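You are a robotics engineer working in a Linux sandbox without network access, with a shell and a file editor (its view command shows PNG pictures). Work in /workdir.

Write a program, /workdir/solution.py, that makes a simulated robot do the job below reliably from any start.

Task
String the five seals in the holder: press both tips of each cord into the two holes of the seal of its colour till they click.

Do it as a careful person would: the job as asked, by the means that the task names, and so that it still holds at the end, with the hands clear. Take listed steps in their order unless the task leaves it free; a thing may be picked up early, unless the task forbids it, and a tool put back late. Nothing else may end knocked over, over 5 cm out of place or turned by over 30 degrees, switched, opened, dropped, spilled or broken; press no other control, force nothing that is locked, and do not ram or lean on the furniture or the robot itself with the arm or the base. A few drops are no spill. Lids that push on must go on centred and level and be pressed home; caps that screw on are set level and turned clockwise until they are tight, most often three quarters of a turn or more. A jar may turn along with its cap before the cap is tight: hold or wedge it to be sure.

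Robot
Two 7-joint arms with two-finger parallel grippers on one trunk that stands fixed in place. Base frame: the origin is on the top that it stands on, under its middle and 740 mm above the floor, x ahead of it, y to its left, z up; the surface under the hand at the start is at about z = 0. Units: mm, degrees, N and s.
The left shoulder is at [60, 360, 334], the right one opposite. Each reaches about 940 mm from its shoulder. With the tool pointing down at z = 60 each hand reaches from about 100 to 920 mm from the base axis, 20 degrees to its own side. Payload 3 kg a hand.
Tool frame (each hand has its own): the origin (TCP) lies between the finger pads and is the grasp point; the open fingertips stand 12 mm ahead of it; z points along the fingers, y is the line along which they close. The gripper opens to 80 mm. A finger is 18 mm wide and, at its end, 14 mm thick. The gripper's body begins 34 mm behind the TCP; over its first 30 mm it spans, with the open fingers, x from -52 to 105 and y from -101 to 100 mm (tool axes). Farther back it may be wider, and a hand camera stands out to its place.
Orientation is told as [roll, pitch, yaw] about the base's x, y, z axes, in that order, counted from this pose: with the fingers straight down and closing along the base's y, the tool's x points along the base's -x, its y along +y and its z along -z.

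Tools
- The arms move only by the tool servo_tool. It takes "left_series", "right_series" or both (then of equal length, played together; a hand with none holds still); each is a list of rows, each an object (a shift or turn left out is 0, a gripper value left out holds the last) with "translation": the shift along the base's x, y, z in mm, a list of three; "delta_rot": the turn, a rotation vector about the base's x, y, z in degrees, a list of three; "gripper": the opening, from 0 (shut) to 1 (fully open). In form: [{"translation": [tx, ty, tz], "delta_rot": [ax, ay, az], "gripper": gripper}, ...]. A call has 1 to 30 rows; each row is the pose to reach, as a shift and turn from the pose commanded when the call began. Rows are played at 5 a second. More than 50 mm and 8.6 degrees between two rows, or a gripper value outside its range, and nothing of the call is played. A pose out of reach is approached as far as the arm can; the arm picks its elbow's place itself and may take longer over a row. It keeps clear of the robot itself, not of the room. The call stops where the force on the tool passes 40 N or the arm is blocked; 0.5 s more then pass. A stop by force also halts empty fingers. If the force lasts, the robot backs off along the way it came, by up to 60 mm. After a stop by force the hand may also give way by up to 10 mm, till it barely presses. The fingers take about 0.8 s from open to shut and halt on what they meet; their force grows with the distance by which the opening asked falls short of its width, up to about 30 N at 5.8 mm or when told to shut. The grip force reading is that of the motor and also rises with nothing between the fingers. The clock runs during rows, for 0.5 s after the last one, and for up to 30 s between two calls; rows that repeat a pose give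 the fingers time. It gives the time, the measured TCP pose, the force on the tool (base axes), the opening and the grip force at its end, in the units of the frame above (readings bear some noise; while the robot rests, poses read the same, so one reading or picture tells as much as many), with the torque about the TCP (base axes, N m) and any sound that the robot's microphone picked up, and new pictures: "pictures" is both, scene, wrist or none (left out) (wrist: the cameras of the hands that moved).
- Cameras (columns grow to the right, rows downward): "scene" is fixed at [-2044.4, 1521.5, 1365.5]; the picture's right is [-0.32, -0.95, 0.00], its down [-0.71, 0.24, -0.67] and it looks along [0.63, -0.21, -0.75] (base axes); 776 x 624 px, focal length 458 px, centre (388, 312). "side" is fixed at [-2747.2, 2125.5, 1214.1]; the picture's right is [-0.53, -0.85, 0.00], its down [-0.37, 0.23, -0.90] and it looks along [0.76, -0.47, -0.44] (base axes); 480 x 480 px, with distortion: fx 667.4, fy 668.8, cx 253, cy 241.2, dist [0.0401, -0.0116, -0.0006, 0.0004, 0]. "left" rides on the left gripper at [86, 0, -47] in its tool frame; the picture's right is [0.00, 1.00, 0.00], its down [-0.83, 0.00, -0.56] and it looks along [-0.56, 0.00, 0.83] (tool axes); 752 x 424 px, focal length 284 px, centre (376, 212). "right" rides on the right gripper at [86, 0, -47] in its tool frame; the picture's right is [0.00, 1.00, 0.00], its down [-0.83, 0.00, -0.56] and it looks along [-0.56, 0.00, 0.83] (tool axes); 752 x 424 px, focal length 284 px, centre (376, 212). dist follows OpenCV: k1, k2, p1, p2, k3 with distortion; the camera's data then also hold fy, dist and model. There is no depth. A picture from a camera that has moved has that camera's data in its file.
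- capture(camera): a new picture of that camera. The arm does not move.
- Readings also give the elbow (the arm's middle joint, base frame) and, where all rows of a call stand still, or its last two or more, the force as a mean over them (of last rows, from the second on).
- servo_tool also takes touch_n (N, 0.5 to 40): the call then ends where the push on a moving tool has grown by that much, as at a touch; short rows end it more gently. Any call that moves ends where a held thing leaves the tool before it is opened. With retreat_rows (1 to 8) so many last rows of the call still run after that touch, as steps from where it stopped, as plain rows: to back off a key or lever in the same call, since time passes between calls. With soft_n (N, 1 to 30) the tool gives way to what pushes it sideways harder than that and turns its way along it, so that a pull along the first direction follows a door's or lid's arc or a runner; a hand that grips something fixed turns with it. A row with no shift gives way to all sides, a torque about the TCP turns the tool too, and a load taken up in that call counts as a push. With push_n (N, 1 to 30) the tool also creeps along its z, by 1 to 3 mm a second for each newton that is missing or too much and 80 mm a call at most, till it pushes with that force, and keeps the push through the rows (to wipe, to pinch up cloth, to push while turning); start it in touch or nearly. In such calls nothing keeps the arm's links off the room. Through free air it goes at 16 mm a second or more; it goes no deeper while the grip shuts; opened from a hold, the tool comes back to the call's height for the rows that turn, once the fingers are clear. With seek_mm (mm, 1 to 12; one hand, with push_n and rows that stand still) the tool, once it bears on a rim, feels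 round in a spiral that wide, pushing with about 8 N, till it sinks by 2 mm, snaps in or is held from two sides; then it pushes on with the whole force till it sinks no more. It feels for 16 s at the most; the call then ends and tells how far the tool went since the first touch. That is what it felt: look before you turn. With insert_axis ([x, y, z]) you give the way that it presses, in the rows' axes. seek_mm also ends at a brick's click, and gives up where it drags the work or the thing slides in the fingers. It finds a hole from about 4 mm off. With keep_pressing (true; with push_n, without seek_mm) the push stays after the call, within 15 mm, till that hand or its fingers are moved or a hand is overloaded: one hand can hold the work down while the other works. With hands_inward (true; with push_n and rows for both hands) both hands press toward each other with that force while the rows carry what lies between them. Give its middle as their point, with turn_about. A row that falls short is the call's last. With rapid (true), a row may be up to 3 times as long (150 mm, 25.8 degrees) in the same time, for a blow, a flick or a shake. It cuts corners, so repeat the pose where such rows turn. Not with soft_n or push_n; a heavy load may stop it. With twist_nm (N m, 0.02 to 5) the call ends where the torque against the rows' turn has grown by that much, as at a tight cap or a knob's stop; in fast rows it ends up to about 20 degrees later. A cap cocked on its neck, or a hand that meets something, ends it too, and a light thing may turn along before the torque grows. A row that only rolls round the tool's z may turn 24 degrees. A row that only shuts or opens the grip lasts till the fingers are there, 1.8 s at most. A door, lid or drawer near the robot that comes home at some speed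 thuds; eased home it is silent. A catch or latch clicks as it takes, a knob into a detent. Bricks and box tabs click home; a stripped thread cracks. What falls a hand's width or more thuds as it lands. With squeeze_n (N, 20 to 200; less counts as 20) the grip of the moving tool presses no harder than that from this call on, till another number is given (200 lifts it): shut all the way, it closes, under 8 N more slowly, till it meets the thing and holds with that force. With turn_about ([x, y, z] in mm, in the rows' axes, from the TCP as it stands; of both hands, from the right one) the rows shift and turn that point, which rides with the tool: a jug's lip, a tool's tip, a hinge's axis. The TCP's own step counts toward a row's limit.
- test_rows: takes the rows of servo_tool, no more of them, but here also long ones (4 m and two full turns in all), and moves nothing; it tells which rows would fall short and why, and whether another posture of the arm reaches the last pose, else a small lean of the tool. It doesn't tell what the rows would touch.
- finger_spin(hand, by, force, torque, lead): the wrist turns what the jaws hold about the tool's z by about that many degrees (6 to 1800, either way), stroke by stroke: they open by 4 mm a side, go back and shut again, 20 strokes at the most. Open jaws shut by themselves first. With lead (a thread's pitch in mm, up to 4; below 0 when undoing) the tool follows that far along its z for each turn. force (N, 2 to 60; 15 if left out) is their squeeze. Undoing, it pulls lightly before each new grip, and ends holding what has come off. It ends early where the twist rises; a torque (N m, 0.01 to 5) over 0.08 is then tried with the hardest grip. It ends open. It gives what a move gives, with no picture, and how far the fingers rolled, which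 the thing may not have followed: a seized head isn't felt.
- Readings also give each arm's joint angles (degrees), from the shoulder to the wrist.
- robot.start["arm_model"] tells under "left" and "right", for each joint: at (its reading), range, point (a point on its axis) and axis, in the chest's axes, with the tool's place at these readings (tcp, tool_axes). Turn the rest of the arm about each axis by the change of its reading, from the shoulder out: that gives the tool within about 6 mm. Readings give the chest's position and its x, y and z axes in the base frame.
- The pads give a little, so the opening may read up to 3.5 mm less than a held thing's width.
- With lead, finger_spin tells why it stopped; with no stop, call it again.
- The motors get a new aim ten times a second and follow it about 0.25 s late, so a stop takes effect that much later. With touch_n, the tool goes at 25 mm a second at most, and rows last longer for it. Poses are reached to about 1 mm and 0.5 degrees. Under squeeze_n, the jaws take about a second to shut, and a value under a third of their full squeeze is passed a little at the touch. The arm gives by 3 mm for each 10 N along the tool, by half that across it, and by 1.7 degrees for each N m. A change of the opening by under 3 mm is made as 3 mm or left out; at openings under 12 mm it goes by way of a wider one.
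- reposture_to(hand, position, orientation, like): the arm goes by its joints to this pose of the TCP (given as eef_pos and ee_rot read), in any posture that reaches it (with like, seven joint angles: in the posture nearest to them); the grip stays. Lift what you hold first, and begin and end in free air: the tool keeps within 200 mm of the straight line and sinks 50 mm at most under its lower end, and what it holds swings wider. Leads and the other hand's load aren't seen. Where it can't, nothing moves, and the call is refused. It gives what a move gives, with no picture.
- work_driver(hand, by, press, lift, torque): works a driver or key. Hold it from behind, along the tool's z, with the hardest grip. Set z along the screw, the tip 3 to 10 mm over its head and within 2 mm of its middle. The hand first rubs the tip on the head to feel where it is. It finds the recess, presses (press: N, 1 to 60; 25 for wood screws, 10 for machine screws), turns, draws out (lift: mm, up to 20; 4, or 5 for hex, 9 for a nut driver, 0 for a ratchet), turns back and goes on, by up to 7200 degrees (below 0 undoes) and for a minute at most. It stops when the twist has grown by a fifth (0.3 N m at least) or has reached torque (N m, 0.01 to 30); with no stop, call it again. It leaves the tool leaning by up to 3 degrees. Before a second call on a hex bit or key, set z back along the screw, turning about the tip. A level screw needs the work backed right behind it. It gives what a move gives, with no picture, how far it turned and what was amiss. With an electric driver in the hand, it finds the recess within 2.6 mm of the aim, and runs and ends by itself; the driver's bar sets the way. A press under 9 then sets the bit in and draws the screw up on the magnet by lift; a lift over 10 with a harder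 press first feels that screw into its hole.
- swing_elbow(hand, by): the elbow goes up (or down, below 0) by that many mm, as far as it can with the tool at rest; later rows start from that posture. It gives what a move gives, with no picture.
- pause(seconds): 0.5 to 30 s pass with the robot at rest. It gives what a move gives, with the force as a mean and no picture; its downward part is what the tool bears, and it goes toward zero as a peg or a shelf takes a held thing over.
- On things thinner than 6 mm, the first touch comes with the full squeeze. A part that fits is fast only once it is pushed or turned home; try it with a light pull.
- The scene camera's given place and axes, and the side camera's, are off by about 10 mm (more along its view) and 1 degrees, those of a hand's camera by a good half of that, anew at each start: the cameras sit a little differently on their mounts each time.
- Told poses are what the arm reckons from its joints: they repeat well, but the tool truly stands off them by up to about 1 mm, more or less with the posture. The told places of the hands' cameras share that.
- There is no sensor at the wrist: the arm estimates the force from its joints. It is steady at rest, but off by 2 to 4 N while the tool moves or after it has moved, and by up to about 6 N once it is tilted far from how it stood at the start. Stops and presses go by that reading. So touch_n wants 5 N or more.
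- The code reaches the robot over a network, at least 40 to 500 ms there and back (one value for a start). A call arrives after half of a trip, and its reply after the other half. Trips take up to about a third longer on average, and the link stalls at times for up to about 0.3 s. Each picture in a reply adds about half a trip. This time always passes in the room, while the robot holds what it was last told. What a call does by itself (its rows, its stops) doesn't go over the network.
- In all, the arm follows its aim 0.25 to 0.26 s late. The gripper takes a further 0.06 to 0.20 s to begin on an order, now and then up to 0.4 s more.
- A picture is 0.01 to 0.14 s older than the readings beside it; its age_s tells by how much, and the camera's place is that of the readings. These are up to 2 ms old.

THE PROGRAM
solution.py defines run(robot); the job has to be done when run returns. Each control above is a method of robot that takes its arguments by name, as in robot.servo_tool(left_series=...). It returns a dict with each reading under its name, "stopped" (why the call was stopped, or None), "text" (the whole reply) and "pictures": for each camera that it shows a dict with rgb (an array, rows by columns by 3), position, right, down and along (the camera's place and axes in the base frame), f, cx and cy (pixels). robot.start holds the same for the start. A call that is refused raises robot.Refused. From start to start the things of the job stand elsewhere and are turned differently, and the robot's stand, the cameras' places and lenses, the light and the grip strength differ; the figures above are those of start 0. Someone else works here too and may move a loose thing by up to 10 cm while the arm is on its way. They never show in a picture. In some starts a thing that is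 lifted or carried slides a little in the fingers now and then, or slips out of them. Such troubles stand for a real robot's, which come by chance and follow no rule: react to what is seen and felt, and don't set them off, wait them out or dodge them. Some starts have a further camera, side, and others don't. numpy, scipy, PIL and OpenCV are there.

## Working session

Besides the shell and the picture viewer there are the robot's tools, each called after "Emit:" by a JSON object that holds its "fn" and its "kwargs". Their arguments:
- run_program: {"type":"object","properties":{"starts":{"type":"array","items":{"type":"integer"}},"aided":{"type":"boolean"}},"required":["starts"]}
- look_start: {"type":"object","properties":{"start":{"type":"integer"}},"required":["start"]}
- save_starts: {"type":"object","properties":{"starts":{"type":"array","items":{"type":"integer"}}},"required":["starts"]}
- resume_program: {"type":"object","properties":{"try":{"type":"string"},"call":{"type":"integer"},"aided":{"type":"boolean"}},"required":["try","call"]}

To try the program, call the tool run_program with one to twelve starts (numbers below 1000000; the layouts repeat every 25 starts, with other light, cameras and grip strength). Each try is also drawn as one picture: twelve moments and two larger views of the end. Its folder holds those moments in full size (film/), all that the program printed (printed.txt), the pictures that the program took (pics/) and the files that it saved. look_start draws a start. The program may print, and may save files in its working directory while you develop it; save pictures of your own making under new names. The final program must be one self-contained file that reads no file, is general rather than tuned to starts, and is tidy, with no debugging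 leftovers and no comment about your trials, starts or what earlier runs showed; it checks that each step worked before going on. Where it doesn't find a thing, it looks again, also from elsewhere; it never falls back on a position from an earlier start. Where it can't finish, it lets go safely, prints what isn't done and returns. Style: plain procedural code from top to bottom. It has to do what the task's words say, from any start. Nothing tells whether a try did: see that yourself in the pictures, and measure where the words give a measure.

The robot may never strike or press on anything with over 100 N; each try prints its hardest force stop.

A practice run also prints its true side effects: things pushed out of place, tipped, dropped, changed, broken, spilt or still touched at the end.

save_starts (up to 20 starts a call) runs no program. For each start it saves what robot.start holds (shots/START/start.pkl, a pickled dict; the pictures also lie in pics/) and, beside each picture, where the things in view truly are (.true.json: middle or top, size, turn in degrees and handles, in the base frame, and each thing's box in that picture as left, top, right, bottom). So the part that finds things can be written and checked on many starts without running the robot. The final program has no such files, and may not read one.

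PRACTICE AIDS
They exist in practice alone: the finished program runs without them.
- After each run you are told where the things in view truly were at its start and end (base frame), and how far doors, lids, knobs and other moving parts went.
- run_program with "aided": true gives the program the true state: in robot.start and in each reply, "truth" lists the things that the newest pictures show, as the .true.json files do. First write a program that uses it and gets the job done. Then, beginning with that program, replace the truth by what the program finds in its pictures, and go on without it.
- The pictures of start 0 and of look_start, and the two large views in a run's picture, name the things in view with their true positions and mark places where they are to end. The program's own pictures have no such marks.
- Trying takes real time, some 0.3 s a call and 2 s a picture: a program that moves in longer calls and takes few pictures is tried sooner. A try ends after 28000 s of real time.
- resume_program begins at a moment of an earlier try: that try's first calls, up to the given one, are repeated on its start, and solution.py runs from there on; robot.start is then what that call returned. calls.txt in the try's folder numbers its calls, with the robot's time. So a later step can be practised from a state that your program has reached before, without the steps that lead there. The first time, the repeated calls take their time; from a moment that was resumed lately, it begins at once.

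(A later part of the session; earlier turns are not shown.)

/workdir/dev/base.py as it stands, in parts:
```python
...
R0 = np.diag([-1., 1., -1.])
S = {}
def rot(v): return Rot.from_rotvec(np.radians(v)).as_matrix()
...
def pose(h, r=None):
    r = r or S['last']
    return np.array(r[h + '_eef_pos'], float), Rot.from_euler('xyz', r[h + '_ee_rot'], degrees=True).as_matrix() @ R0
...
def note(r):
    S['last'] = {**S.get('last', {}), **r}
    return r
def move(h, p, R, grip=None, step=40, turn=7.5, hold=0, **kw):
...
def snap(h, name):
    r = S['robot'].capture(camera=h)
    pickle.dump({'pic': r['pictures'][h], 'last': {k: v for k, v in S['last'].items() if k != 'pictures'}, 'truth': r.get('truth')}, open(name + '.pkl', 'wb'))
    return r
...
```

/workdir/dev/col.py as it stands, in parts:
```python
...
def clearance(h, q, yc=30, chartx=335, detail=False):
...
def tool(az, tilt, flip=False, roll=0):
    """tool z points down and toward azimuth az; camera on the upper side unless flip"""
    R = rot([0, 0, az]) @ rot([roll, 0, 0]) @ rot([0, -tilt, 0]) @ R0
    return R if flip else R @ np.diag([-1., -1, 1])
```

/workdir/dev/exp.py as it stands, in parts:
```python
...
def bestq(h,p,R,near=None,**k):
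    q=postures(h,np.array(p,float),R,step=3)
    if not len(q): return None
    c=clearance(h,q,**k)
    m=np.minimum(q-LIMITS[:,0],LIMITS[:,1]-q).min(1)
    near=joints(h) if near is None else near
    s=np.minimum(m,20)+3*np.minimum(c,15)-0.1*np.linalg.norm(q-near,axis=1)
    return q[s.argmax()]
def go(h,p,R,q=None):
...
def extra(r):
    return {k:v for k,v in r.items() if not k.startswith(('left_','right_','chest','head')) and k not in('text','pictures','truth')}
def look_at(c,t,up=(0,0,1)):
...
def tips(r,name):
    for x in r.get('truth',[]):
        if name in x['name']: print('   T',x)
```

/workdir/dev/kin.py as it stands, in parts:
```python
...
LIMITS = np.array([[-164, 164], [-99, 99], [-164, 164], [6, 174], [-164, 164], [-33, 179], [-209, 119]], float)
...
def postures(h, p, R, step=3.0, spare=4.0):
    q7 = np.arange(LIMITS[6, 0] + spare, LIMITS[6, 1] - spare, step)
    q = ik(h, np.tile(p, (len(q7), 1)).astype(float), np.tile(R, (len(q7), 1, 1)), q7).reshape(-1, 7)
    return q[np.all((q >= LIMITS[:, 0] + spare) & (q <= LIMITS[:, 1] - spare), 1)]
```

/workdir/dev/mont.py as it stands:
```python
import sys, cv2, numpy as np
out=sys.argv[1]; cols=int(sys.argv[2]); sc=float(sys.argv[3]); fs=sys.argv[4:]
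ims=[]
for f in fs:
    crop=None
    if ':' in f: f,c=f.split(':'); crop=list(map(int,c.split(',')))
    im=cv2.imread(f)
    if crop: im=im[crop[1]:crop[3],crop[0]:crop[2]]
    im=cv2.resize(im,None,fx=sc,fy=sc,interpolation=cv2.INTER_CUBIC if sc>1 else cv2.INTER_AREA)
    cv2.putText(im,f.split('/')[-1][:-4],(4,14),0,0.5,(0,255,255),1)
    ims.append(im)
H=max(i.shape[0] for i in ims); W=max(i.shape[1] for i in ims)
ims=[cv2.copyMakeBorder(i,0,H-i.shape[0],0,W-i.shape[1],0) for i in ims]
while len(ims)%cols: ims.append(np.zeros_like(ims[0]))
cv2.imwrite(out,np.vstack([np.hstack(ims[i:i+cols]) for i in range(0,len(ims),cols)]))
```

View /tmp/m.png

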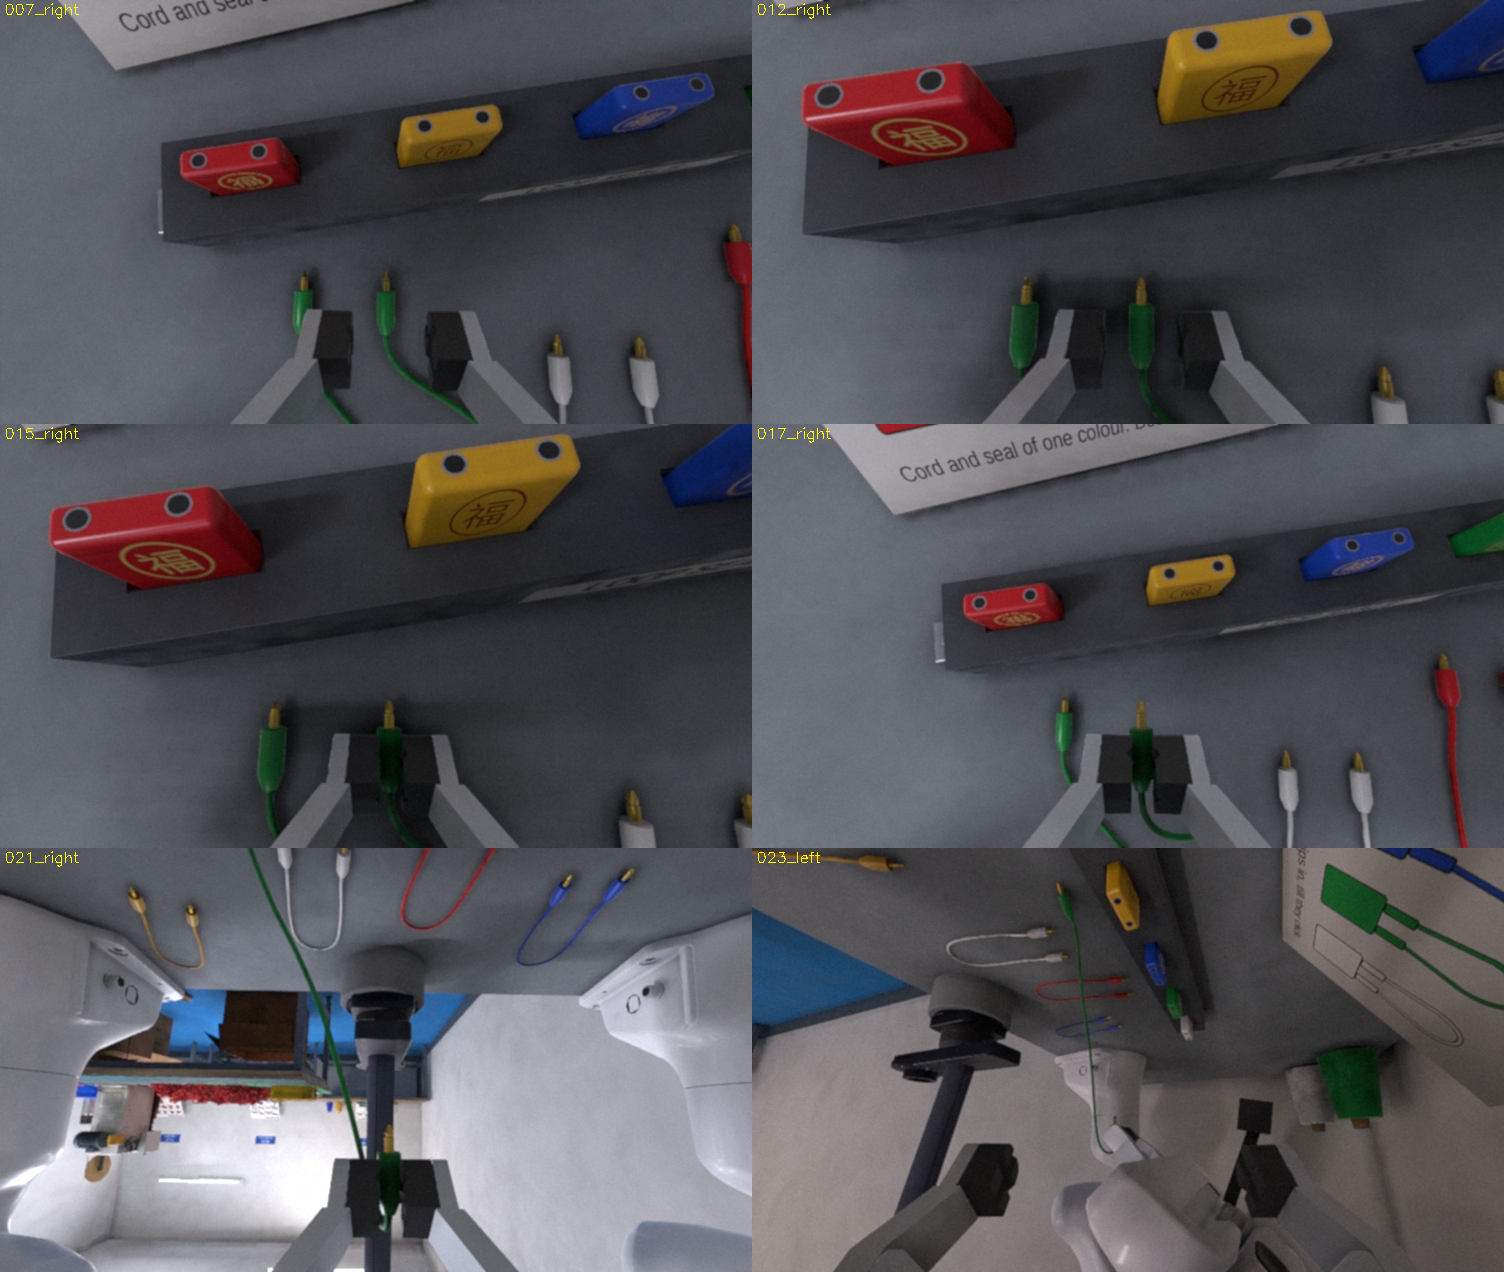

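```bash
cd /workdir; cat > /tmp/t.py <<'E'
for f in 'base','kin','col': exec(open(f'dev/{f}.py').read())
np.set_printoptions(precision=0,suppress=True,linewidth=200)
def best(h,p,R,**k):
    q=postures(h,np.array(p,float),R,step=3)
    q=q[(np.abs(q[:,2])<70)&(q[:,0]>-30)&(q[:,0]<130)]
    if not len(q): return -99,None
    c=clearance(h,q,chartx=305,**k)
    m=np.minimum(q-LIMITS[:,0],LIMITS[:,1]-q).min(1)
    m=np.where(c>3,m,-1); i=m.argmax()
    return m[i],q[i]
print('insertion, tilt 45, right arm: joint margin by azimuth of tool z')
azs=range(-180,180,15)
print('     ',' '.join(f'{a:4d}' for a in azs))
for y in range(-240,250,40):
    print(f'{y:5d}',' '.join(f'{best("right",[271,y,68]-rot([0,0,a])@[11,0,0],tool(a,45,True),yc=np.clip(y,-70,80))[0]:4.0f}' for a in azs))
for y in (-200,0,200):
  for a in (-45,45): print(y,a,best("right",[271,y,68]-rot([0,0,a])@[11,0,0],tool(a,45,True),yc=np.clip(y,-70,80))[1])
for tilt in (45,):
  for x in (100,130,160,190,220):
    print('pick tilt',tilt,'x',x)
    for y in range(-240,250,60):
        print(f'{y:5d}',' '.join(f'{best("right",[x,y,15]-rot([0,0,a])@[8,0,0],tool(a,tilt),yc=np.clip(y,-70,80))[0]:4.0f}' for a in azs))
E
python3 /tmp/t.py | sed 's/ -99/   ./g; s/  -1 /   x /g; s/  -1$/   x/'
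```

```text
insertion, tilt 45, right arm: joint margin by azimuth of tool z
      -180 -165 -150 -135 -120 -105  -90  -75  -60  -45  -30  -15    0   15   30   45   60   75   90  105  120  135  150  165
 -240    x    x    x    x    x    x    x    x    8    7    9    .    .    .    .    .    .    .    .    .    x    x    x    x
 -200    x    x    x    x    x    x    x    x   14    8    4    .    .    .    .    .    .    .    .    .    x    x    x    x
 -160    x    x    x    x    x    x    x    x   21   15    9    x    .    .    .    .    .    .    .    .    x    x    x    x
 -120    x    x    x    x    x    x    x    x   27   22   16    x    8    7    5    .    .    x    x    x    x    x    x    x
  -80    x    x    x    x    x    x    x    x   31   22   16   10   14   13   12    .    .    x    x    x    x    x    x    x
  -40    x    x    x    x    x    x    x    x   31   22   13    7   10   19   18    6    .    x    x    x    x    x    x    x
    0    x    x    x    x    x    x    x    x   31   22   13    7    4   22   24   10    .    x    x    x    x    x    x    x
   40    x    x    x    x    x    x    x    x   28   19   10    4    x   13   29   13    9    x    x    x    x    x    x    x
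   80    x    x    x    x    x    x    x    x   28   19   10    .    .    4   31   16   12    x    x    x    x    x    x    x
  120    x    x    x    x    x    x    x    x   25   16    7    .    .    x   34   19   16    x    x    x    x    x    x    x
  160    x    x    x    x    x    x    x    x   22    x    4    .    .    x   19   22   19    x    x    x    x    x    x    x
  200    x    x    x    x    x    x    x    x    x    x    x    x    x    x    x   24   21    x    x    x    x    x    x    x
  240    x    x    x    x    .    .    .    x    x    x    x    x    x    x    x   27   24    x    x    x    x    x    x    x
-200 -45 [  13.    7.   45.  166.  -71.   52. -190.]
-200 45 None
0 -45 [   9.   54.   67.  131.  -78.   96. -187.]
0 45 [  23.   14.   35.  155. -154.   35. -199.]
200 -45 [  55.   53.   33.   88.  -58.   89. -205.]
200 45 [ 104.   38.  -35.  116. -140.    8. -184.]
pick tilt 45 x 100
 -240    x    7    8    9   11    x    x    x    x    x    .    .    .    .    .    .    .    .    .    .    .    x    x    x
 -180   10   13   16   18   21   21    x    x    x    x   12    x    .    .    .    .    .    .    .    .    .    x    x    x
 -120   16   21   24    x    x    x    x    x    x    x    x    x    x    x    x    .    .    .    .    x   14   18    8   12
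  -60   24   29   33   35    x    x    x    x    x    x    x    x    x    x    x    x    x    .    .   11   18   25   15   19
    0    x    x    x    x    x    x    x    x    x    x    x    x    x    x    x    x    x    .    .    x    x    x    x    x
   60   42   47   52   56   59   60   60   59    x    x    x    x    x    x    x    x    x    .    .    x    x   35   31   35
  120   52   57   58   56   54    x    x    x    x   56    x    x    x    x    x    x    x    x    x    x    x    x   40   45
  180   58    x    x    x    x    x    x    x    x    x    x    x    x    x    x    x    x    x    x   20   39   48   50   56
  240    x    x    x    x    x    x    x    x    x    x    x    x    x    x    x    x    x    x    x    x   46   57   58   55
pick tilt 45 x 130
 -240    8   11   12   12   13   14   14   12    x    x    x    .    .    .    .    .    .    .    .    .    .    x    x    5
 -180   14   16   18   20   22   23   22    x    x    x   10    x    .    .    .    .    .    .    .    .    .    x    x    9
 -120   20   24   27   29    x    x    x    x    x    x    x    x    x    7    5    .    .    .    .   10   14   21   10   15
  -60   27   31   35   38   39    x    x    x    x    x    x    x    x    x    x    x    x    .    .   14   21   24   17   22
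    0   36   40   45   48   49   50    x    x    x    x    x    x    x    x    x    x    x    .    .   18   26   27   24   30
   60   44   50   55   58   60   59   59   60    x    x    x    x    x    x    x    x    x    .    .    x   33   32   33   37
  120   54   59   57   55   53   52    x    x    x   58   53    x    x    x    x    x    x    x    x    x    x   39   41   47
  180   57   54    x    x    x    x    x    x    x    x    x    x    x    x   48    x    x    x   10   24   45   48   51   57
  240   51   46    x    x    x    x    x    x    x    x    x    x    x    x    x    x    x   16   15   28   52   58   57   54
pick tilt 45 x 160
 -240    x    x    x    x    x    x    x   12    x    x    x    x    .    .    .    .    .    .    .    .    .    x    x    x
 -180    x    x    x    x    x    x    x   21   18   14   10    x    .    .    .    .    .    .    .    .    .    x    x    x
 -120    x    x    x    x    x    x    x    x    x    x    x    x    x    8    5    .    .    .    x    x    x    x    x    x
  -60    x    x    x    x    x    x    x    x    x    x    x    x    x    x    x    x    .    .    x    x    x    x    x    x
    0    x    x    x    x    x    x    x    x    x    x    x    x    x    x    x    x    x    .    x    x    x    x    x    x
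   60    x    x    x    x    x    x    x   60   57    x    x    x    x    x    x    x    x    .    x    x    x    x    x    x
  120    x    x    x    x    x    x    x    x    x    x   58    x    x    x    x    x    x    4    x    x    x    x    x    x
  180    x    x    x    x    x    x    x    x    x    x    x    x    x    x   49   41   21   10    x    x    x    x    x    x
  240    x    x    x    x    x    x    x    x    x    x    x    x    x    x    x    x    x   15    x    x    x    x    x    x
pick tilt 45 x 190
 -240    x    x    x    x    x    x    x    x    x    x    x    .    .    .    .    .    .    .    .    .    x    x    x    x
 -180    x    x    x    x    x    x    x    x    x   14    9    x    .    .    .    .    .    .    .    .    x    x    x    x
 -120    x    x    x    x    x    x    x    x    x    x    x   13   11    9    7    .    .    x    x    x    x    x    x    x
  -60    x    x    x    x    x    x    x    x    x    x    x    x    x    x    x   12    .    .    x    x    x    x    x    x
    0    x    x    x    x    x    x    x    x    x    x    x    x    x    x    x    x    .    .    x    x    x    x    x    x
   60    x    x    x    x    x    x    x    x    x   53    x    x    x    x    x    x    x    .    x    x    x    x    x    x
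  120    x    x    x    x    x    x    x    x    x    x   58   52   46   41    x    x    x    x    x    x    x    x    x    x
  180    x    x    x    x    x    x    x    x    x    x    x    x    x    x   50   37    x    x    x    x    x    x    x    x
  240    x    x    x    x    x    x    x    x    x    x    x    x    x    x    x    x    x    x    x    x    x    x    x    x
pick tilt 45 x 220
 -240    x    x    x    x    x    x    x    x    x    x    x    .    .    .    .    .    .    .    .    .    x    x    x    x
 -180    x    x    x    x    x    x    x    x    x    x   10   11    x    .    .    .    .    .    x    x    x    x    x    x
 -120    x    x    x    x    x    x    x    x    x    x   18   14   13   11    9    .    .    x    x    x    x    x    x    x
  -60    x    x    x    x    x    x    x    x    x    x    x    x    x   19   17    x    .    .    x    x    x    x    x    x
    0    x    x    x    x    x    x    x    x    x    x    x    x    x    x   27    x    .    .    x    x    x    x    x    x
   60    x    x    x    x    x    x    x    x    x    x   48   41    x    x    x    x    x    .    x    x    x    x    x    x
  120    x    x    x    x    x    x    x    x    x    x   59   53   46   42   44    x    x    x    x    x    x    x    x    x
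  180    x    x    x    x    x    x    x    x    x    x    x   57   57   52   52    x    x    x    x    x    x    x    x    x
  240    x    x    x    x    x    .    x    x    x    x    x    x    x    x    x    x    x    x    x    x    x    x    x    x
```

```bash
cd /workdir; python3 - <<'E'
s=open('dev/exp.py').read()
s=s.replace("if not k.startswith(('left_','right_','chest','head')) and k not in('text','pictures','truth')}","if not k.startswith(('left','right','chest','head')) and k not in('text','pictures','truth','stopped')}")
s=s.replace("print('   T',x)","print('   T',x['name'],x['centre'],x.get('yaw'),x.get('tilt'),{k:v for k,v in x.items() if k not in ('name','centre','size','yaw','tilt','foot_top_z','box','corners','top_z')})")
open('dev/exp.py','w').write(s)
E
cat dev/base.py dev/kin.py dev/col.py dev/exp.py > solution.py; cat >> solution.py <<'E'
def run(robot):
    S['robot'] = robot; note(robot.pause(seconds=0.5))
    t=time.time()
    go('left',[380,520,350],R0,np.array([-12.5, -35.8, -12.6, 149.3, -8.0, 66.1, -19.6]))
    h='right'
    move(h,[120,80,300],tool(-130,45,True))
    note(robot.pause(seconds=2))
    move(h,[120,80,245],tool(-130,45,True),step=10)
    az=-55; R=tool(az,45,True); u=rot([0,0,az])@[1,0,0]
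    hole=np.array([271,-60.25,54]); tcp=hole-11.2*u+[0,0,23]
    move(h,tcp+[0,0,60],R,step=15)
    q=bestq(h,tcp,R); print(q,clearance(h,q,detail=True))
    go(h,tcp+[0,0,40],R,bestq(h,tcp+[0,0,40],R,near=q))
    r=snap(h,'i0'); tips(r,'green')
    move(h,tcp+[0,0,3],R,step=10,hold=2)
    r=snap(h,'i1'); tips(r,'green')
    for k in range(14):
        r=note(robot.servo_tool(right_series=[{'translation':[0,0,-1.5]}]*3))
        print(k,pose(h)[0]-tcp,r['right_wrist_force'],extra(r),r['stopped'])
        if r['right_wrist_force'][2]>28 or 'click' in r['text']: break
    print(r['text'])
    r=snap(h,'i2'); tips(r,'green')
    print(time.time()-t)
E
```

```text
(no output)
```

Emit:
{"fn": "resume_program", "kwargs": {"try": "006_start3", "call": 19, "aided": true}}

```text
refused: call: 1 to 18 in that try
```

```bash
cd /workdir; D=$(ls -d runs/*/ | tail -1); echo $D; cut -c1-250 $D/printed.txt | head -36; python3 dev/mont.py /tmp/m.png 2 1.0 $(ls $D/pics/*.png | grep -v /000_ | tail -3)
```

```text
runs/006_start3/
move left [380 520 350] err [ 0.5  0.3 -0.5] [0. 0. 0.] q [-12.5, -35.8, -12.6, 149.3, -8.0, 66.1, -19.6] F [0.4, -0.4, -0.2] open 79.9 {'stopped': None, 'time_s': 2.8, "left joints allow a turn about the tool's z of": [240.0, -200.0]}
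  path clear 10.025952868696208
go right [330.  50. 280.] err [-0.6  0.   0.1] [-0.1 -0.1  0.4] q [ 50.2  -6.1   6.3 133.8   0.8  52.2 -34. ] dq [-1.6 -0.   1.7  0.   0.1  0.1 -0.3] dt 2.4 max 65.0 None
[ 77.   37.1   8.4 120.2 -69.   55.  -28. ] {'table': array([7.9]), 'wall': array([382.2]), 'holder': array([51.8]), 'pole': array([23.2]), 'chart': array([133.1]), 'base': array([17.9])}
  path clear 41.67749535689997
REFUSED it found no way there; nothing moved
grip right 24 24.3 0.1 [-1.7, 2.4, -1.5] {'stopped': None, 'time_s': 7.2, "right joints allow a turn about the tool's z of": [150.0, -170.0]}
  path clear 24.78007812262942
go right [199.5 144.5  55.5] err [-0.8  0.4 -0.2] [ 0.1 -0.1  0.1] q [ 73.5  31.6  12.4 122.7 -67.6  57.6 -31. ] dq [ 0.7 -0.  -0.5  0.  -0.  -0.2  0.2] dt 2.5 max 68.0 None
move right [199.5 144.5  23.5] err [ 1.1 -0.9 -0.1] [-0.2  0.3 -0.1] q [74.3, 36.1, 11.0, 120.8, -69.4, 56.2, -28.6] F [0.0, 0.8, -1.5] open 24.3 {'stopped': None, 'time_s': 11.4, "right joints allow a turn about the tool's z of": [150.0, -180.0]}
STOP stopped in row 12 (right hand): the force on the tool changed by as much as was asked; the commanded pose now lies on the row's line, as far along as the tool got
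move right [199.5 144.5   9.5] err [ 0.3 -0.2  5.6] [-0.   0.2 -0.1] q [74.6, 37.4, 10.8, 120.0, -70.1, 56.1, -27.7] F [-2.3, 0.3, -0.3] open 24.3 {'stopped': "stopped in row 12 (right hand): the force on the tool changed by as much as was asked; the
[199.8 144.3  15.1]
[1.2, 1.8, 0.1] [200.  144.3  15.1]
grip right 0 6.8 38.7 [1.0, 1.9, -0.5] {'stopped': None, 'time_s': 17.3, "right joints allow a turn about the tool's z of": [150.0, -180.0]}
   T {'name': 'green cord', 'centre': [151.0, 143.0, 2.0], 'corners': [[202.0, 185.0, 4.0], [195.0, 186.0, 4.0], [108.0, 125.0, 1.0], [122.0, 104.0, 1.0]], 'top_z': 4.0}
   T {'name': 'green cord tip', 'centre': [215.0, 183.0, 4.0], 'size': [8.0, 8.0, 29.0], 'yaw': -100.0, 'tilt': 90, 'foot_top_z': [-2.0, 9.0]}
   T {'name': 'green cord tip', 'centre': [208.0, 143.0, 4.0], 'size': [8.0, 8.0, 29.0], 'yaw': -100.0, 'tilt': 90, 'foot_top_z': [0.0, 9.0]}
move right [199.5 144.5  75.5] err [ 0.1  0.3 -0.5] [-0.1  0.1 -0. ] q [73.1, 28.9, 12.9, 123.7, -66.0, 58.2, -33.1] F [-0.2, 1.6, -2.0] open 6.8 {'stopped': None, 'time_s': 19.2, "right joints allow a turn about the tool's z of": [150.0, -180.0]}
   T {'name': 'green cord', 'centre': [156.0, 143.0, 18.0], 'corners': [[202.0, 185.0, 4.0], [195.0, 186.0, 4.0], [120.0, 132.0, 1.0], [136.0, 107.0, 8.0]], 'top_z': 64.0}
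   T {'name': 'green cord tip', 'centre': [215.0, 183.0, 4.0], 'size': [8.0, 8.0, 29.0], 'yaw': -100.0, 'tilt': 90, 'foot_top_z': [-2.0, 9.0]}
   T {'name': 'green cord tip', 'centre': [207.0, 144.0, 64.0], 'size': [8.0, 8.0, 29.0], 'yaw': -100.0, 'tilt': 90, 'foot_top_z': [60.0, 69.0]}
move right [230  80 200] err [0.1 0.  0.6] [0.  0.2 0. ] q [67.3, 3.3, 14.5, 139.3, -58.2, 57.2, -46.3] F [-0.1, 0.5, -3.0] open 6.8 {'stopped': None, 'time_s': 21.0, "right joints allow a turn about the tool's z of": [160.0, -160.0]}
move right [230   0 200] err [-0.3  0.3  0.5] [ 0.5 -0.1  0. ] q [57.3, 3.5, -7.0, 137.0, 34.8, 75.0, -150.3] F [0.8, 1.1, 1.9] open 6.8 {'stopped': None, 'time_s': 24.3, "right joints allow a turn about the tool's z of": [270.0, -50.0]}
   T {'name': 'green cord', 'centre': [207.0, 39.0, 117.0], 'corners': [[219.0, 1.0, 204.0], [210.0, 90.0, 14.0], [210.0, 90.0, 14.0], [207.0, 5.0, 208.0]], 'top_z': 212.0}
   T {'name': 'green cord tip', 'centre': [219.0, 1.0, 192.0], 'size': [8.0, 8.0, 29.0], 'yaw': -87.0, 'tilt': 1, 'foot_top_z': [177.0, 206.0]}
  path clear 45.11274385384263
go left [294.2 160.6 218. ] err [ 0.8 -0.4 -0.2] [ 0.1  0.1 -0.1] q [  -4.1  -34.5   27.9  168.8   63.3   65.8 -133. ] dq [ 2.5  1.  -2.4 -0.1 -1.1 -1.4  0.7] dt 3.8 max 114.0 None
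   T {'name': 'green cord', 'centre': [207.0, 36.0, 116.0], 'corners': [[218.0, 1.0, 204.0], [210.0, 84.0, 12.0], [210.0, 84.0, 12.0], [207.0, 5.0, 207.0]], 'top_z': 212.0}
   T {'name': 'green cord tip', 'centre': [211.0, 96.0, 7.0], 'size': [8.0, 8.0, 29.0], 'yaw': 89.0, 'tilt': 66, 'foot_top_z': [-3.0, 17.0]}
   T {'name': 'green cord tip', 'centre': [218.0, 1.0, 192.0], 'size': [8.0, 8.0, 29.0], 'yaw': -87.0, 'tilt': 1, 'foot_top_z': [177.0, 206.0]}
36.73549675941467
```

View /tmp/m.png

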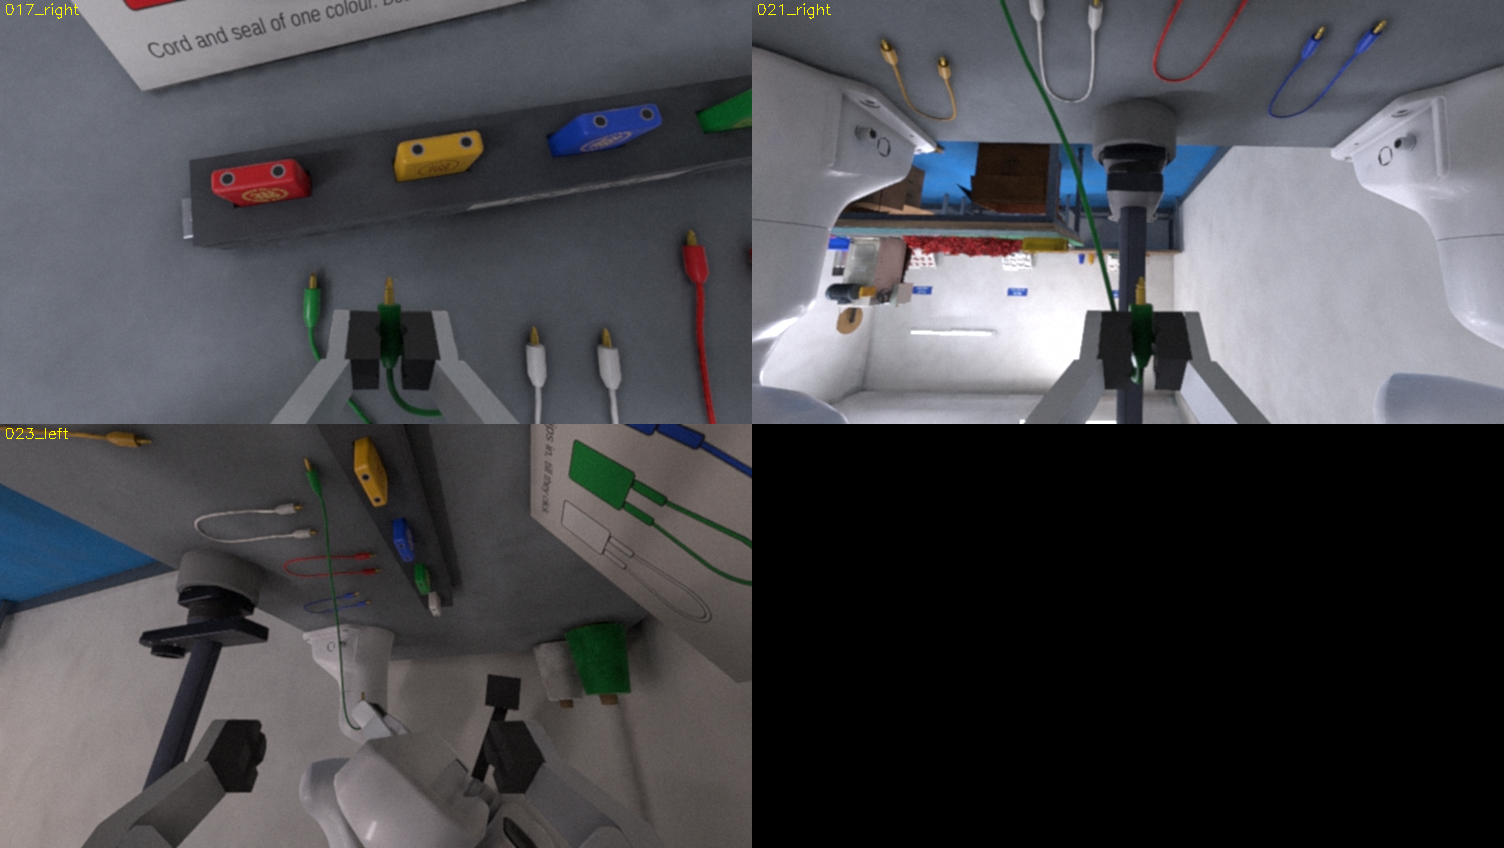

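Emit:
{"fn": "resume_program", "kwargs": {"try": "006_start3", "call": 18, "aided": true}}

```text
start 3: the program ran to its end; ended at 65 s after 24 calls; force stops 0; side effects: seal green is still touched; seal cord green b is still touched; picture: runs/007_start3/film.png
truly, at the start (base frame, mm): red cord middle [132.0, -40.0, 2.0]; gold cord middle [47.0, 220.0, 2.0]; blue cord middle [70.0, -163.0, 2.0]; green cord middle [151.0, 143.0, 2.0]; white cord middle [95.0, 63.0, 2.0]; seal chart middle [443.0, 131.0, 89.0], turned -84.0 degrees; box of seals middle [516.0, 600.0, 50.0], turned -85.0 degrees; green seal middle [271.0, -50.0, 31.0], turned -90.0 degrees; white seal middle [271.0, -130.0, 31.0], turned -90.0 degrees; blue seal middle [271.0, 30.0, 31.0], turned -90.0 degrees; gold seal middle [271.0, 110.0, 31.0], turned -90.0 degrees
truly, at the end (base frame, mm): red cord middle [132.0, -40.0, 2.0]; red cord tip middle [203.0, -34.0, 4.0], turned -101.0 degrees; red cord tip middle [195.0, -72.0, 4.0], turned -101.0 degrees; gold cord middle [47.0, 220.0, 2.0]; gold cord tip middle [99.0, 171.0, 4.0], turned -117.0 degrees; blue cord middle [70.0, -163.0, 2.0]; blue cord tip middle [134.0, -133.0, 4.0], turned -81.0 degrees; blue cord tip middle [140.0, -171.0, 4.0], turned -81.0 degrees; green cord middle [221.0, -32.0, 27.0]; green cord tip middle [136.0, 43.0, 4.0], turned -107.0 degrees; green cord tip middle [271.0, -60.0, 60.0], turned 34.0 degrees; white cord middle [95.0, 63.0, 2.0]; white cord tip middle [166.0, 69.0, 4.0], turned -101.0 degrees; white cord tip middle [158.0, 31.0, 4.0], turned -101.0 degrees; green seal middle [271.0, -50.0, 31.0], turned -90.0 degrees; white seal middle [271.0, -130.0, 31.0],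 turned -90.0 degrees
 0.5 -0.6 -0.5 -0.1  0.5 -0.4 -0.4] dt 2.8 max 62.0 None
   T green cord [223.0, -26.0, 60.0] None None {}
   T green cord tip [135.0, 42.0, 5.0] -151.0 75 {}
   T green cord tip [271.0, -59.0, 109.0] 34.0 1 {}
   T green seal [271.0, -50.0, 31.0] -90.0 0 {}
move right [264.6 -51.1  80. ] err [ 0.2 -0.5 -0.6] [-0.   0.1  0. ] q [9.8, 34.2, 59.7, 139.1, -63.3, 80.5, -186.1] F [-2.3, 1.5, -1.8] open 6.8 {'time_s': 48.0}
   T green cord [224.0, -30.0, 33.0] None None {}
   T green cord tip [136.0, 43.0, 4.0] -107.0 90 {}
   T green cord tip [271.0, -60.0, 70.0] 34.0 1 {}
   T green seal [271.0, -50.0, 31.0] -90.0 0 {}
0 [ 0.2 -0.3  1.3] [-2.3, 3.3, -0.3] {'time_s': 49.5} None
1 [ 0.4 -0.4 -0.4] [-2.3, 3.8, 2.2] {'time_s': 50.8} None
2 [ 0.3 -0.2 -1.1] [-2.3, 2.6, 3.0] {'time_s': 52.1} None
3 [ 0.2 -0.4 -2.2] [-2.7, 1.4, 3.5] {'time_s': 53.4} None
4 [ 0.3 -0.3 -3.4] [-2.7, -0.2, 6.1] {'time_s': 54.6} None
5 [ 0.2 -0.2 -4.5] [-1.3, 0.3, 8.9] {'time_s': 55.9} None
6 [ 0.2 -0.3 -6.4] [-2.4, -1.3, 7.5] {'time_s': 57.2} None
7 [ 0.3 -0.4 -7.5] [-0.4, -0.7, 7.4] {'time_s': 58.5, 'heard': 'snap'} None
8 [ 0.2 -0.6 -8.3] [-1.1, -1.9, 12.1] {'time_s': 59.7} None
9 [ 0.1 -0.6 -8.3] [-1.6, -2.9, 16.0] {'time_s': 61.0} None
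10 [ 0.1 -0.5 -8.4] [-2.1, -4.7, 23.6] {'time_s': 62.3} None
11 [ 0.1 -0.5 -8.4] [-2.3, -5.7, 27.3] {'time_s': 63.6} None
12 [ 0.  -0.5 -8.5] [-2.8, -7.4, 35.0] {'time_s': 64.9} None
time_s: 64.9
left_eef_pos: [380.5, 519.7, 349.9]
left_ee_rot: [0.1, 0.0, -0.1]
left_wrist_force: [-1.1, -1.2, 0.3]
left_mean force: [-1.09, -1.24, 0.29]
left_ft_torque: [0.34, -0.16, -0.01]
left_opening: 79.9
left_grasp_force: 0.1
left_joint angles: [-12.4, -35.9, -12.5, 149.2, -8.1, 66.1, -19.5]
left_elbow: [-61.2, 351.9, 637.0]
right_eef_pos: [264.6, -51.6, 68.5]
right_ee_rot: [0.7, -45.7, -55.6]
right_wrist_force: [-2.8, -7.4, 35.0]
right_mean force: [-2.73, -7.34, 34.9]
right_ft_torque: [-0.24, -0.27, 0.14]
right_opening: 6.8
right_grasp_force: 38.8
right_joint angles: [11.7, 36.0, 57.6, 138.5, -64.8, 80.9, -184.2]
right_elbow: [263.0, -247.1, 563.9]
right joints allow a turn about the tool's z of: [310.0, -30.0]
chest position: [-0.3, -0.1, 334.1]
chest axes: [[1.0, 0.0, 0.0003], [0.0, 1.0, -0.0001], [-0.0003, 0.0001, 1.0]]
head pan, tilt: [17.8, 71.8]
   T green cord [221.0, -32.0, 27.0] None None {}
   T green cord tip [136.0, 43.0, 4.0] -107.0 90 {}
   T green cord tip [271.0, -60.0, 60.0] 34.0 2 {}
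   T green seal [271.0, -50.0, 31.0] -90.0 0 {}
65.83766555786133
```

```bash
cd /workdir; D=$(ls -d runs/*/ | tail -1); echo $D; cut -c1-250 $D/printed.txt | head -9; python3 dev/mont.py /tmp/m.png 2 1.0 $(ls $D/pics/*.png | grep -v /000_ | tail -3); tail -22 $D/calls.txt | tr '\n' ';'
```

```text
runs/007_start3/
  path clear 46.47342335023319
go left [380. 520. 350.] err [ 0.6 -0.4 -0.2] [0.1 0.  0. ] q [-12.5 -35.8 -12.6 149.3  -8.   66.1 -19.6] dq [ 0.1 -0.1  0.  -0.1 -0.1  0.   0.2] dt 3.6 max 113.0 None
move right [120  80 300] err [ 0.  -0.4 -0.5] [ 0.1 -0.5  0.4] q [66.8, 9.8, 7.8, 111.3, 15.7, 100.4, -158.3] F [-2.5, 1.2, -0.2] open 6.8 {'time_s': 34.8}
move right [120  80 245] err [-0.1  0.1  0. ] [-0.2  0.2  0.3] q [70.4, 13.9, 4.1, 114.2, 16.2, 94.3, -160.6] F [-2.6, 2.7, -0.3] open 6.8 {'time_s': 39.4}
move right [264.6 -51.1 137. ] err [ 0.   0.1 -0.5] [ 0.1 -0.  -0.1] q [65.9, 7.7, 5.3, 143.5, -39.4, 65.7, -204.7] F [-2.0, 2.3, -2.2] open 6.8 {'time_s': 43.0}
[  23.2   25.5   46.2  140.   -56.6   71.8 -190. ] {'table': array([33.4]), 'wall': array([290.9]), 'holder': array([30.4]), 'pole': array([71.1]), 'chart': array([47.]), 'base': array([173.2])}
  path clear 41.12335800904604
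go right [264.6 -51.1 117. ] err [-0.1  0.2  0.6] [-0.1  0.   0. ] q [   3.7   28.7   67.3  140.6  -58.6   81.3 -190. ] dq [ 0.5 -0.6 -0.5 -0.1  0.5 -0.4 -0.4] dt 2.8 max 62.0 None
   T green cord [223.0, -26.0, 60.0] None None {}
21 34.8 s servo_tool;22 37.5 s pause;23 39.4 s servo_tool;24 43.0 s servo_tool;25 45.8 s reposture_to;26 46.0 s capture;27 48.0 s servo_tool;28 48.1 s capture;29 49.5 s servo_tool;30 50.8 s servo_tool;31 52.1 s servo_tool;32 53.4 s servo_tool;33 54.6 s servo_tool;34 55.9 s servo_tool;35 57.2 s servo_tool;36 58.5 s servo_tool;37 59.7 s servo_tool;38 61.0 s servo_tool;39 62.3 s servo_tool;40 63.6 s servo_tool;41 64.9 s servo_tool;42 65.1 s capture;
```

View /tmp/m.png

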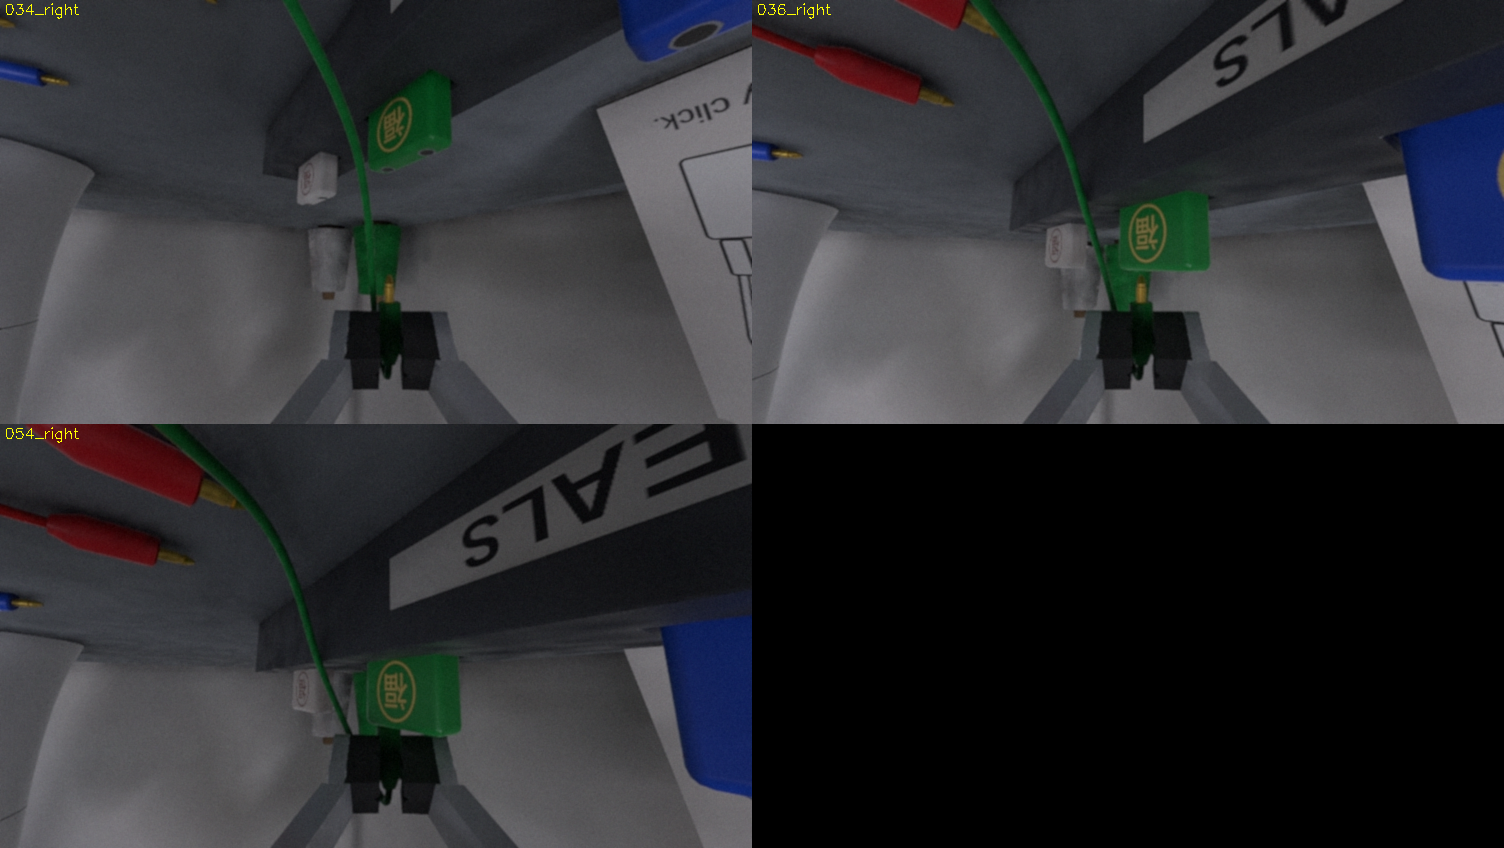

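```bash
cd /workdir; cat dev/base.py dev/kin.py dev/col.py dev/exp.py > solution.py; cat >> solution.py <<'E'
def run(robot):
    S['robot'] = robot; note(robot.pause(seconds=0.5))
    t=time.time(); h='right'
    az=-55; R=tool(az,45,True); u=rot([0,0,az])@[1,0,0]; v=rot([0,0,az])@[0,1,0]
    hole=np.array([271,-60.25,54]); tcp=hole-11.2*u+[0,0,23]
    cur=np.zeros(3); print(pose(h)[0]-tcp)
    for a,b in ((0,0),(0,1),(0,-1),(0,2),(0,-2),(0,3),(0,-3),(0,4),(0,-4),(1,0),(-1,0),(2,0),(-2,0),(3,0),(-3,0),(4,0),(-4,0),(-6,0)):
        d=a*u+b*v
        r=note(robot.servo_tool(right_series=[{'translation':(d-cur).tolist()}]*2)); cur=d
        p0=pose(h)[0]-tcp; f0=np.array(r['right_wrist_force'])
        r=note(robot.servo_tool(right_series=[{'translation':[0,0,-z]} for z in (1,2,3,4,5,6,6,6)]))
        p1=pose(h)[0]-tcp; f=np.array(r['right_wrist_force'])
        B=np.array([u,v,[0,0,1]])
        print((a,b),B@p0,B@p1,'F',B@f0,B@f,extra(r),r['stopped'],round(time.time()-t))
        if 'heard' in r: break
        r=note(robot.servo_tool(right_series=[{'translation':[0,0,6]}]))
    r=snap(h,'i2'); tips(r,'green cord tip')
    print(time.time()-t)
E
```

```text
(no output)
```

Emit:
{"fn": "resume_program", "kwargs": {"try": "007_start3", "call": 27, "aided": true}}

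```text
start 3: the program ran to its end; ended at 126 s after 56 calls; force stops 1, the hardest at 40 N; side effects: seal cord green b is still touched; picture: runs/008_start3/film.png
truly, at the start (base frame, mm): red cord middle [132.0, -40.0, 2.0]; gold cord middle [47.0, 220.0, 2.0]; blue cord middle [70.0, -163.0, 2.0]; green cord middle [151.0, 143.0, 2.0]; white cord middle [95.0, 63.0, 2.0]; seal chart middle [443.0, 131.0, 89.0], turned -84.0 degrees; box of seals middle [516.0, 600.0, 50.0], turned -85.0 degrees; green seal middle [271.0, -50.0, 31.0], turned -90.0 degrees; white seal middle [271.0, -130.0, 31.0], turned -90.0 degrees; blue seal middle [271.0, 30.0, 31.0], turned -90.0 degrees; gold seal middle [271.0, 110.0, 31.0], turned -90.0 degrees
truly, at the end (base frame, mm): red cord middle [132.0, -40.0, 2.0]; red cord tip middle [203.0, -34.0, 4.0], turned -101.0 degrees; red cord tip middle [195.0, -72.0, 4.0], turned -101.0 degrees; gold cord middle [47.0, 220.0, 2.0]; gold cord tip middle [99.0, 171.0, 4.0], turned -117.0 degrees; blue cord middle [70.0, -163.0, 2.0]; blue cord tip middle [134.0, -133.0, 4.0], turned -81.0 degrees; blue cord tip middle [140.0, -171.0, 4.0], turned -81.0 degrees; green cord middle [220.0, -32.0, 36.0]; green cord tip middle [134.0, 42.0, 5.0], turned -147.0 degrees; green cord tip middle [268.0, -56.0, 75.0], turned 11.0 degrees; white cord middle [95.0, 63.0, 2.0]; white cord tip middle [166.0, 69.0, 4.0], turned -101.0 degrees; white cord tip middle [159.0, 31.0, 4.0], turned -101.0 degrees; green seal middle [269.0, -52.0, 30.0], turned -90.0 degrees; blue seal middle [271.0, 30.0, 31.0], turned -90.0 degrees
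': 61.0} None 28
(0, 2) [0.1 1.7 2.9] [ 0.6  1.4 -1.7] F [-1.6 -2.8  0.5] [-2.1 -4.5  4.5] {'time_s': 65.2} None 39
(0, -2) [ 0.5 -1.7  2.3] [ 0.  -2.1 -2. ] F [-0.6 -0.7 -0.9] [-3.1  0.3  3.5] {'time_s': 69.5} None 49
(0, 3) [0.2 2.1 2.7] [ 0.2  1.5 -1.8] F [-1.7 -7.1  2. ] [-2.8 -5.2  6.1] {'time_s': 73.8} None 60
(0, -3) [ 0.4 -2.7  2.1] [-0.1 -3.2 -0.2] F [-3.6  0.3 -1.5] [-3.  -2.7 -1.7] {'time_s': 77.5, 'stops so far': '1, the hardest at 40 N', 'stopped in row 6 (right hand)': 'the force on the tool passed its limit at 40 N (the readings are from after the stop); the commanded pose is now the measured one'} stopped in row 6 (right hand): the force on the tool passed its limit at 40 N (the readings are from after the stop); the commanded pose is now the measured one 72
(0, 4) [-0.5  4.   6.5] [-0.3  3.5  0.5] F [-2.6 -1.6  0.9] [-1.9 -0.1 -0.5] {'time_s': 81.7, 'stops so far': '1, the hardest at 40 N'} None 92
(0, -4) [ 0.2 -4.1  5.9] [-0.  -4.1  0.2] F [-1.9  0.2 -0.5] [-2.  -0.2  0.9] {'time_s': 86.0, 'stops so far': '1, the hardest at 40 N'} None 112
(1, 0) [ 1.1 -0.2  5.4] [0.9 0.2 0.4] F [-1.1 -2.1 -2. ] [-4.   0.1 -1.3] {'time_s': 90.2, 'stops so far': '1, the hardest at 40 N'} None 131
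(-1, 0) [-1.1  0.1  6.1] [-1.4  0.3  0.6] F [-2.2 -1.1 -0.3] [-3.7 -1.1 -2.1] {'time_s': 94.5, 'stops so far': '1, the hardest at 40 N'} None 149
(2, 0) [2.3 0.1 6. ] [ 1.8 -0.   0.2] F [-1.4 -2.  -0.6] [-2.4  0.4 -1.2] {'time_s': 98.8, 'stops so far': '1, the hardest at 40 N'} None 166
(-2, 0) [-2.2  0.2  6. ] [-2.3  0.4  0.7] F [-1.2 -1.7 -0.9] [-2.6 -1.2 -0.8] {'time_s': 103.0, 'stops so far': '1, the hardest at 40 N'} None 184
(3, 0) [ 3.1 -0.1  6.4] [ 3.1 -0.1  0. ] F [-2.6 -1.2 -0.9] [-3.2 -0.4 -2.1] {'time_s': 107.3, 'stops so far': '1, the hardest at 40 N'} None 201
(-3, 0) [-3.3  0.4  6.3] [-3.3  0.3  0.8] F [-0.7  1.6 -0.9] [-3.6 -1.8 -0.5] {'time_s': 111.6, 'stops so far': '1, the hardest at 40 N'} None 218
(4, 0) [3.1 0.  6.7] [4.1 0.3 0.3] F [-3.  -1.  -0.9] [-3.7 -1.2 -0.6] {'time_s': 115.8, 'stops so far': '1, the hardest at 40 N'} None 237
(-4, 0) [-4.6  0.1  6.2] [-4.   0.3  0.5] F [-3.2 -2.5 -1.4] [-3.9  1.9 -1.7] {'time_s': 120.1, 'stops so far': '1, the hardest at 40 N'} None 256
(-6, 0) [-6.5 -0.1  5.7] [-5.8  0.1  0.3] F [-0.5 -2.  -1.6] [-2.8 -1.8 -0.6] {'time_s': 124.3, 'stops so far': '1, the hardest at 40 N'} None 274
   T green cord tip [134.0, 42.0, 5.0] -147.0 77 {}
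   T green cord tip [268.0, -56.0, 75.0] 11.0 2 {}
279.0847170352936
```

```bash
cd /workdir; D=$(ls -d runs/*/ | tail -1); echo $D; head -4 $D/printed.txt
```

```text
runs/008_start3/
[ 0.  -0.6  2. ]
(0, 0) [ 0.5 -0.3  2. ] [ 0.5 -0.2 -2.2] F [-2.6 -2.7 -0.1] [-0.9 -1.   3.8] {'time_s': 52.5} None 7
(0, 1) [0.6 0.7 2.7] [ 0.8  0.1 -2.5] F [-4.4  0.5 -1.9] [-0.5 -4.9  2.2] {'time_s': 56.7} None 18
(0, -1) [-0.1 -1.   2. ] [ 0.1 -0.6 -2.2] F [-0.6  0.3 -2.1] [-1.4 -0.5  2.7] {'time_s': 61.0} None 28
```

```bash
cd /workdir; D=runs/008_start3; python3 -c "
import pickle
for x in pickle.load(open('$D/i2.pkl','rb'))['truth']:
    if 'green' in x['name']: print(x)
"; python3 dev/mont.py /tmp/m.png 2 2.5 runs/007_start3/pics/036_right.png:250,130,550,400 $(ls $D/pics/*.png | tail -1):250,130,550,400
```

```text
{'name': 'green cord', 'centre': [220.0, -32.0, 36.0], 'corners': [[268.0, -56.0, 88.0], [145.0, 36.0, 8.0], [145.0, 36.0, 8.0], [262.0, -73.0, 71.0]], 'top_z': 95.0}
{'name': 'green cord tip', 'centre': [134.0, 42.0, 5.0], 'size': [8.0, 8.0, 29.0], 'yaw': -147.0, 'tilt': 77, 'foot_top_z': [-4.0, 14.0]}
{'name': 'green cord tip', 'centre': [268.0, -56.0, 75.0], 'size': [8.0, 8.0, 29.0], 'yaw': 11.0, 'tilt': 2, 'foot_top_z': [61.0, 90.0]}
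{'name': 'green seal', 'centre': [269.0, -52.0, 31.0], 'size': [36.0, 11.0, 46.0], 'yaw': -90.0, 'tilt': 0, 'foot_top_z': [8.0, 54.0]}
```

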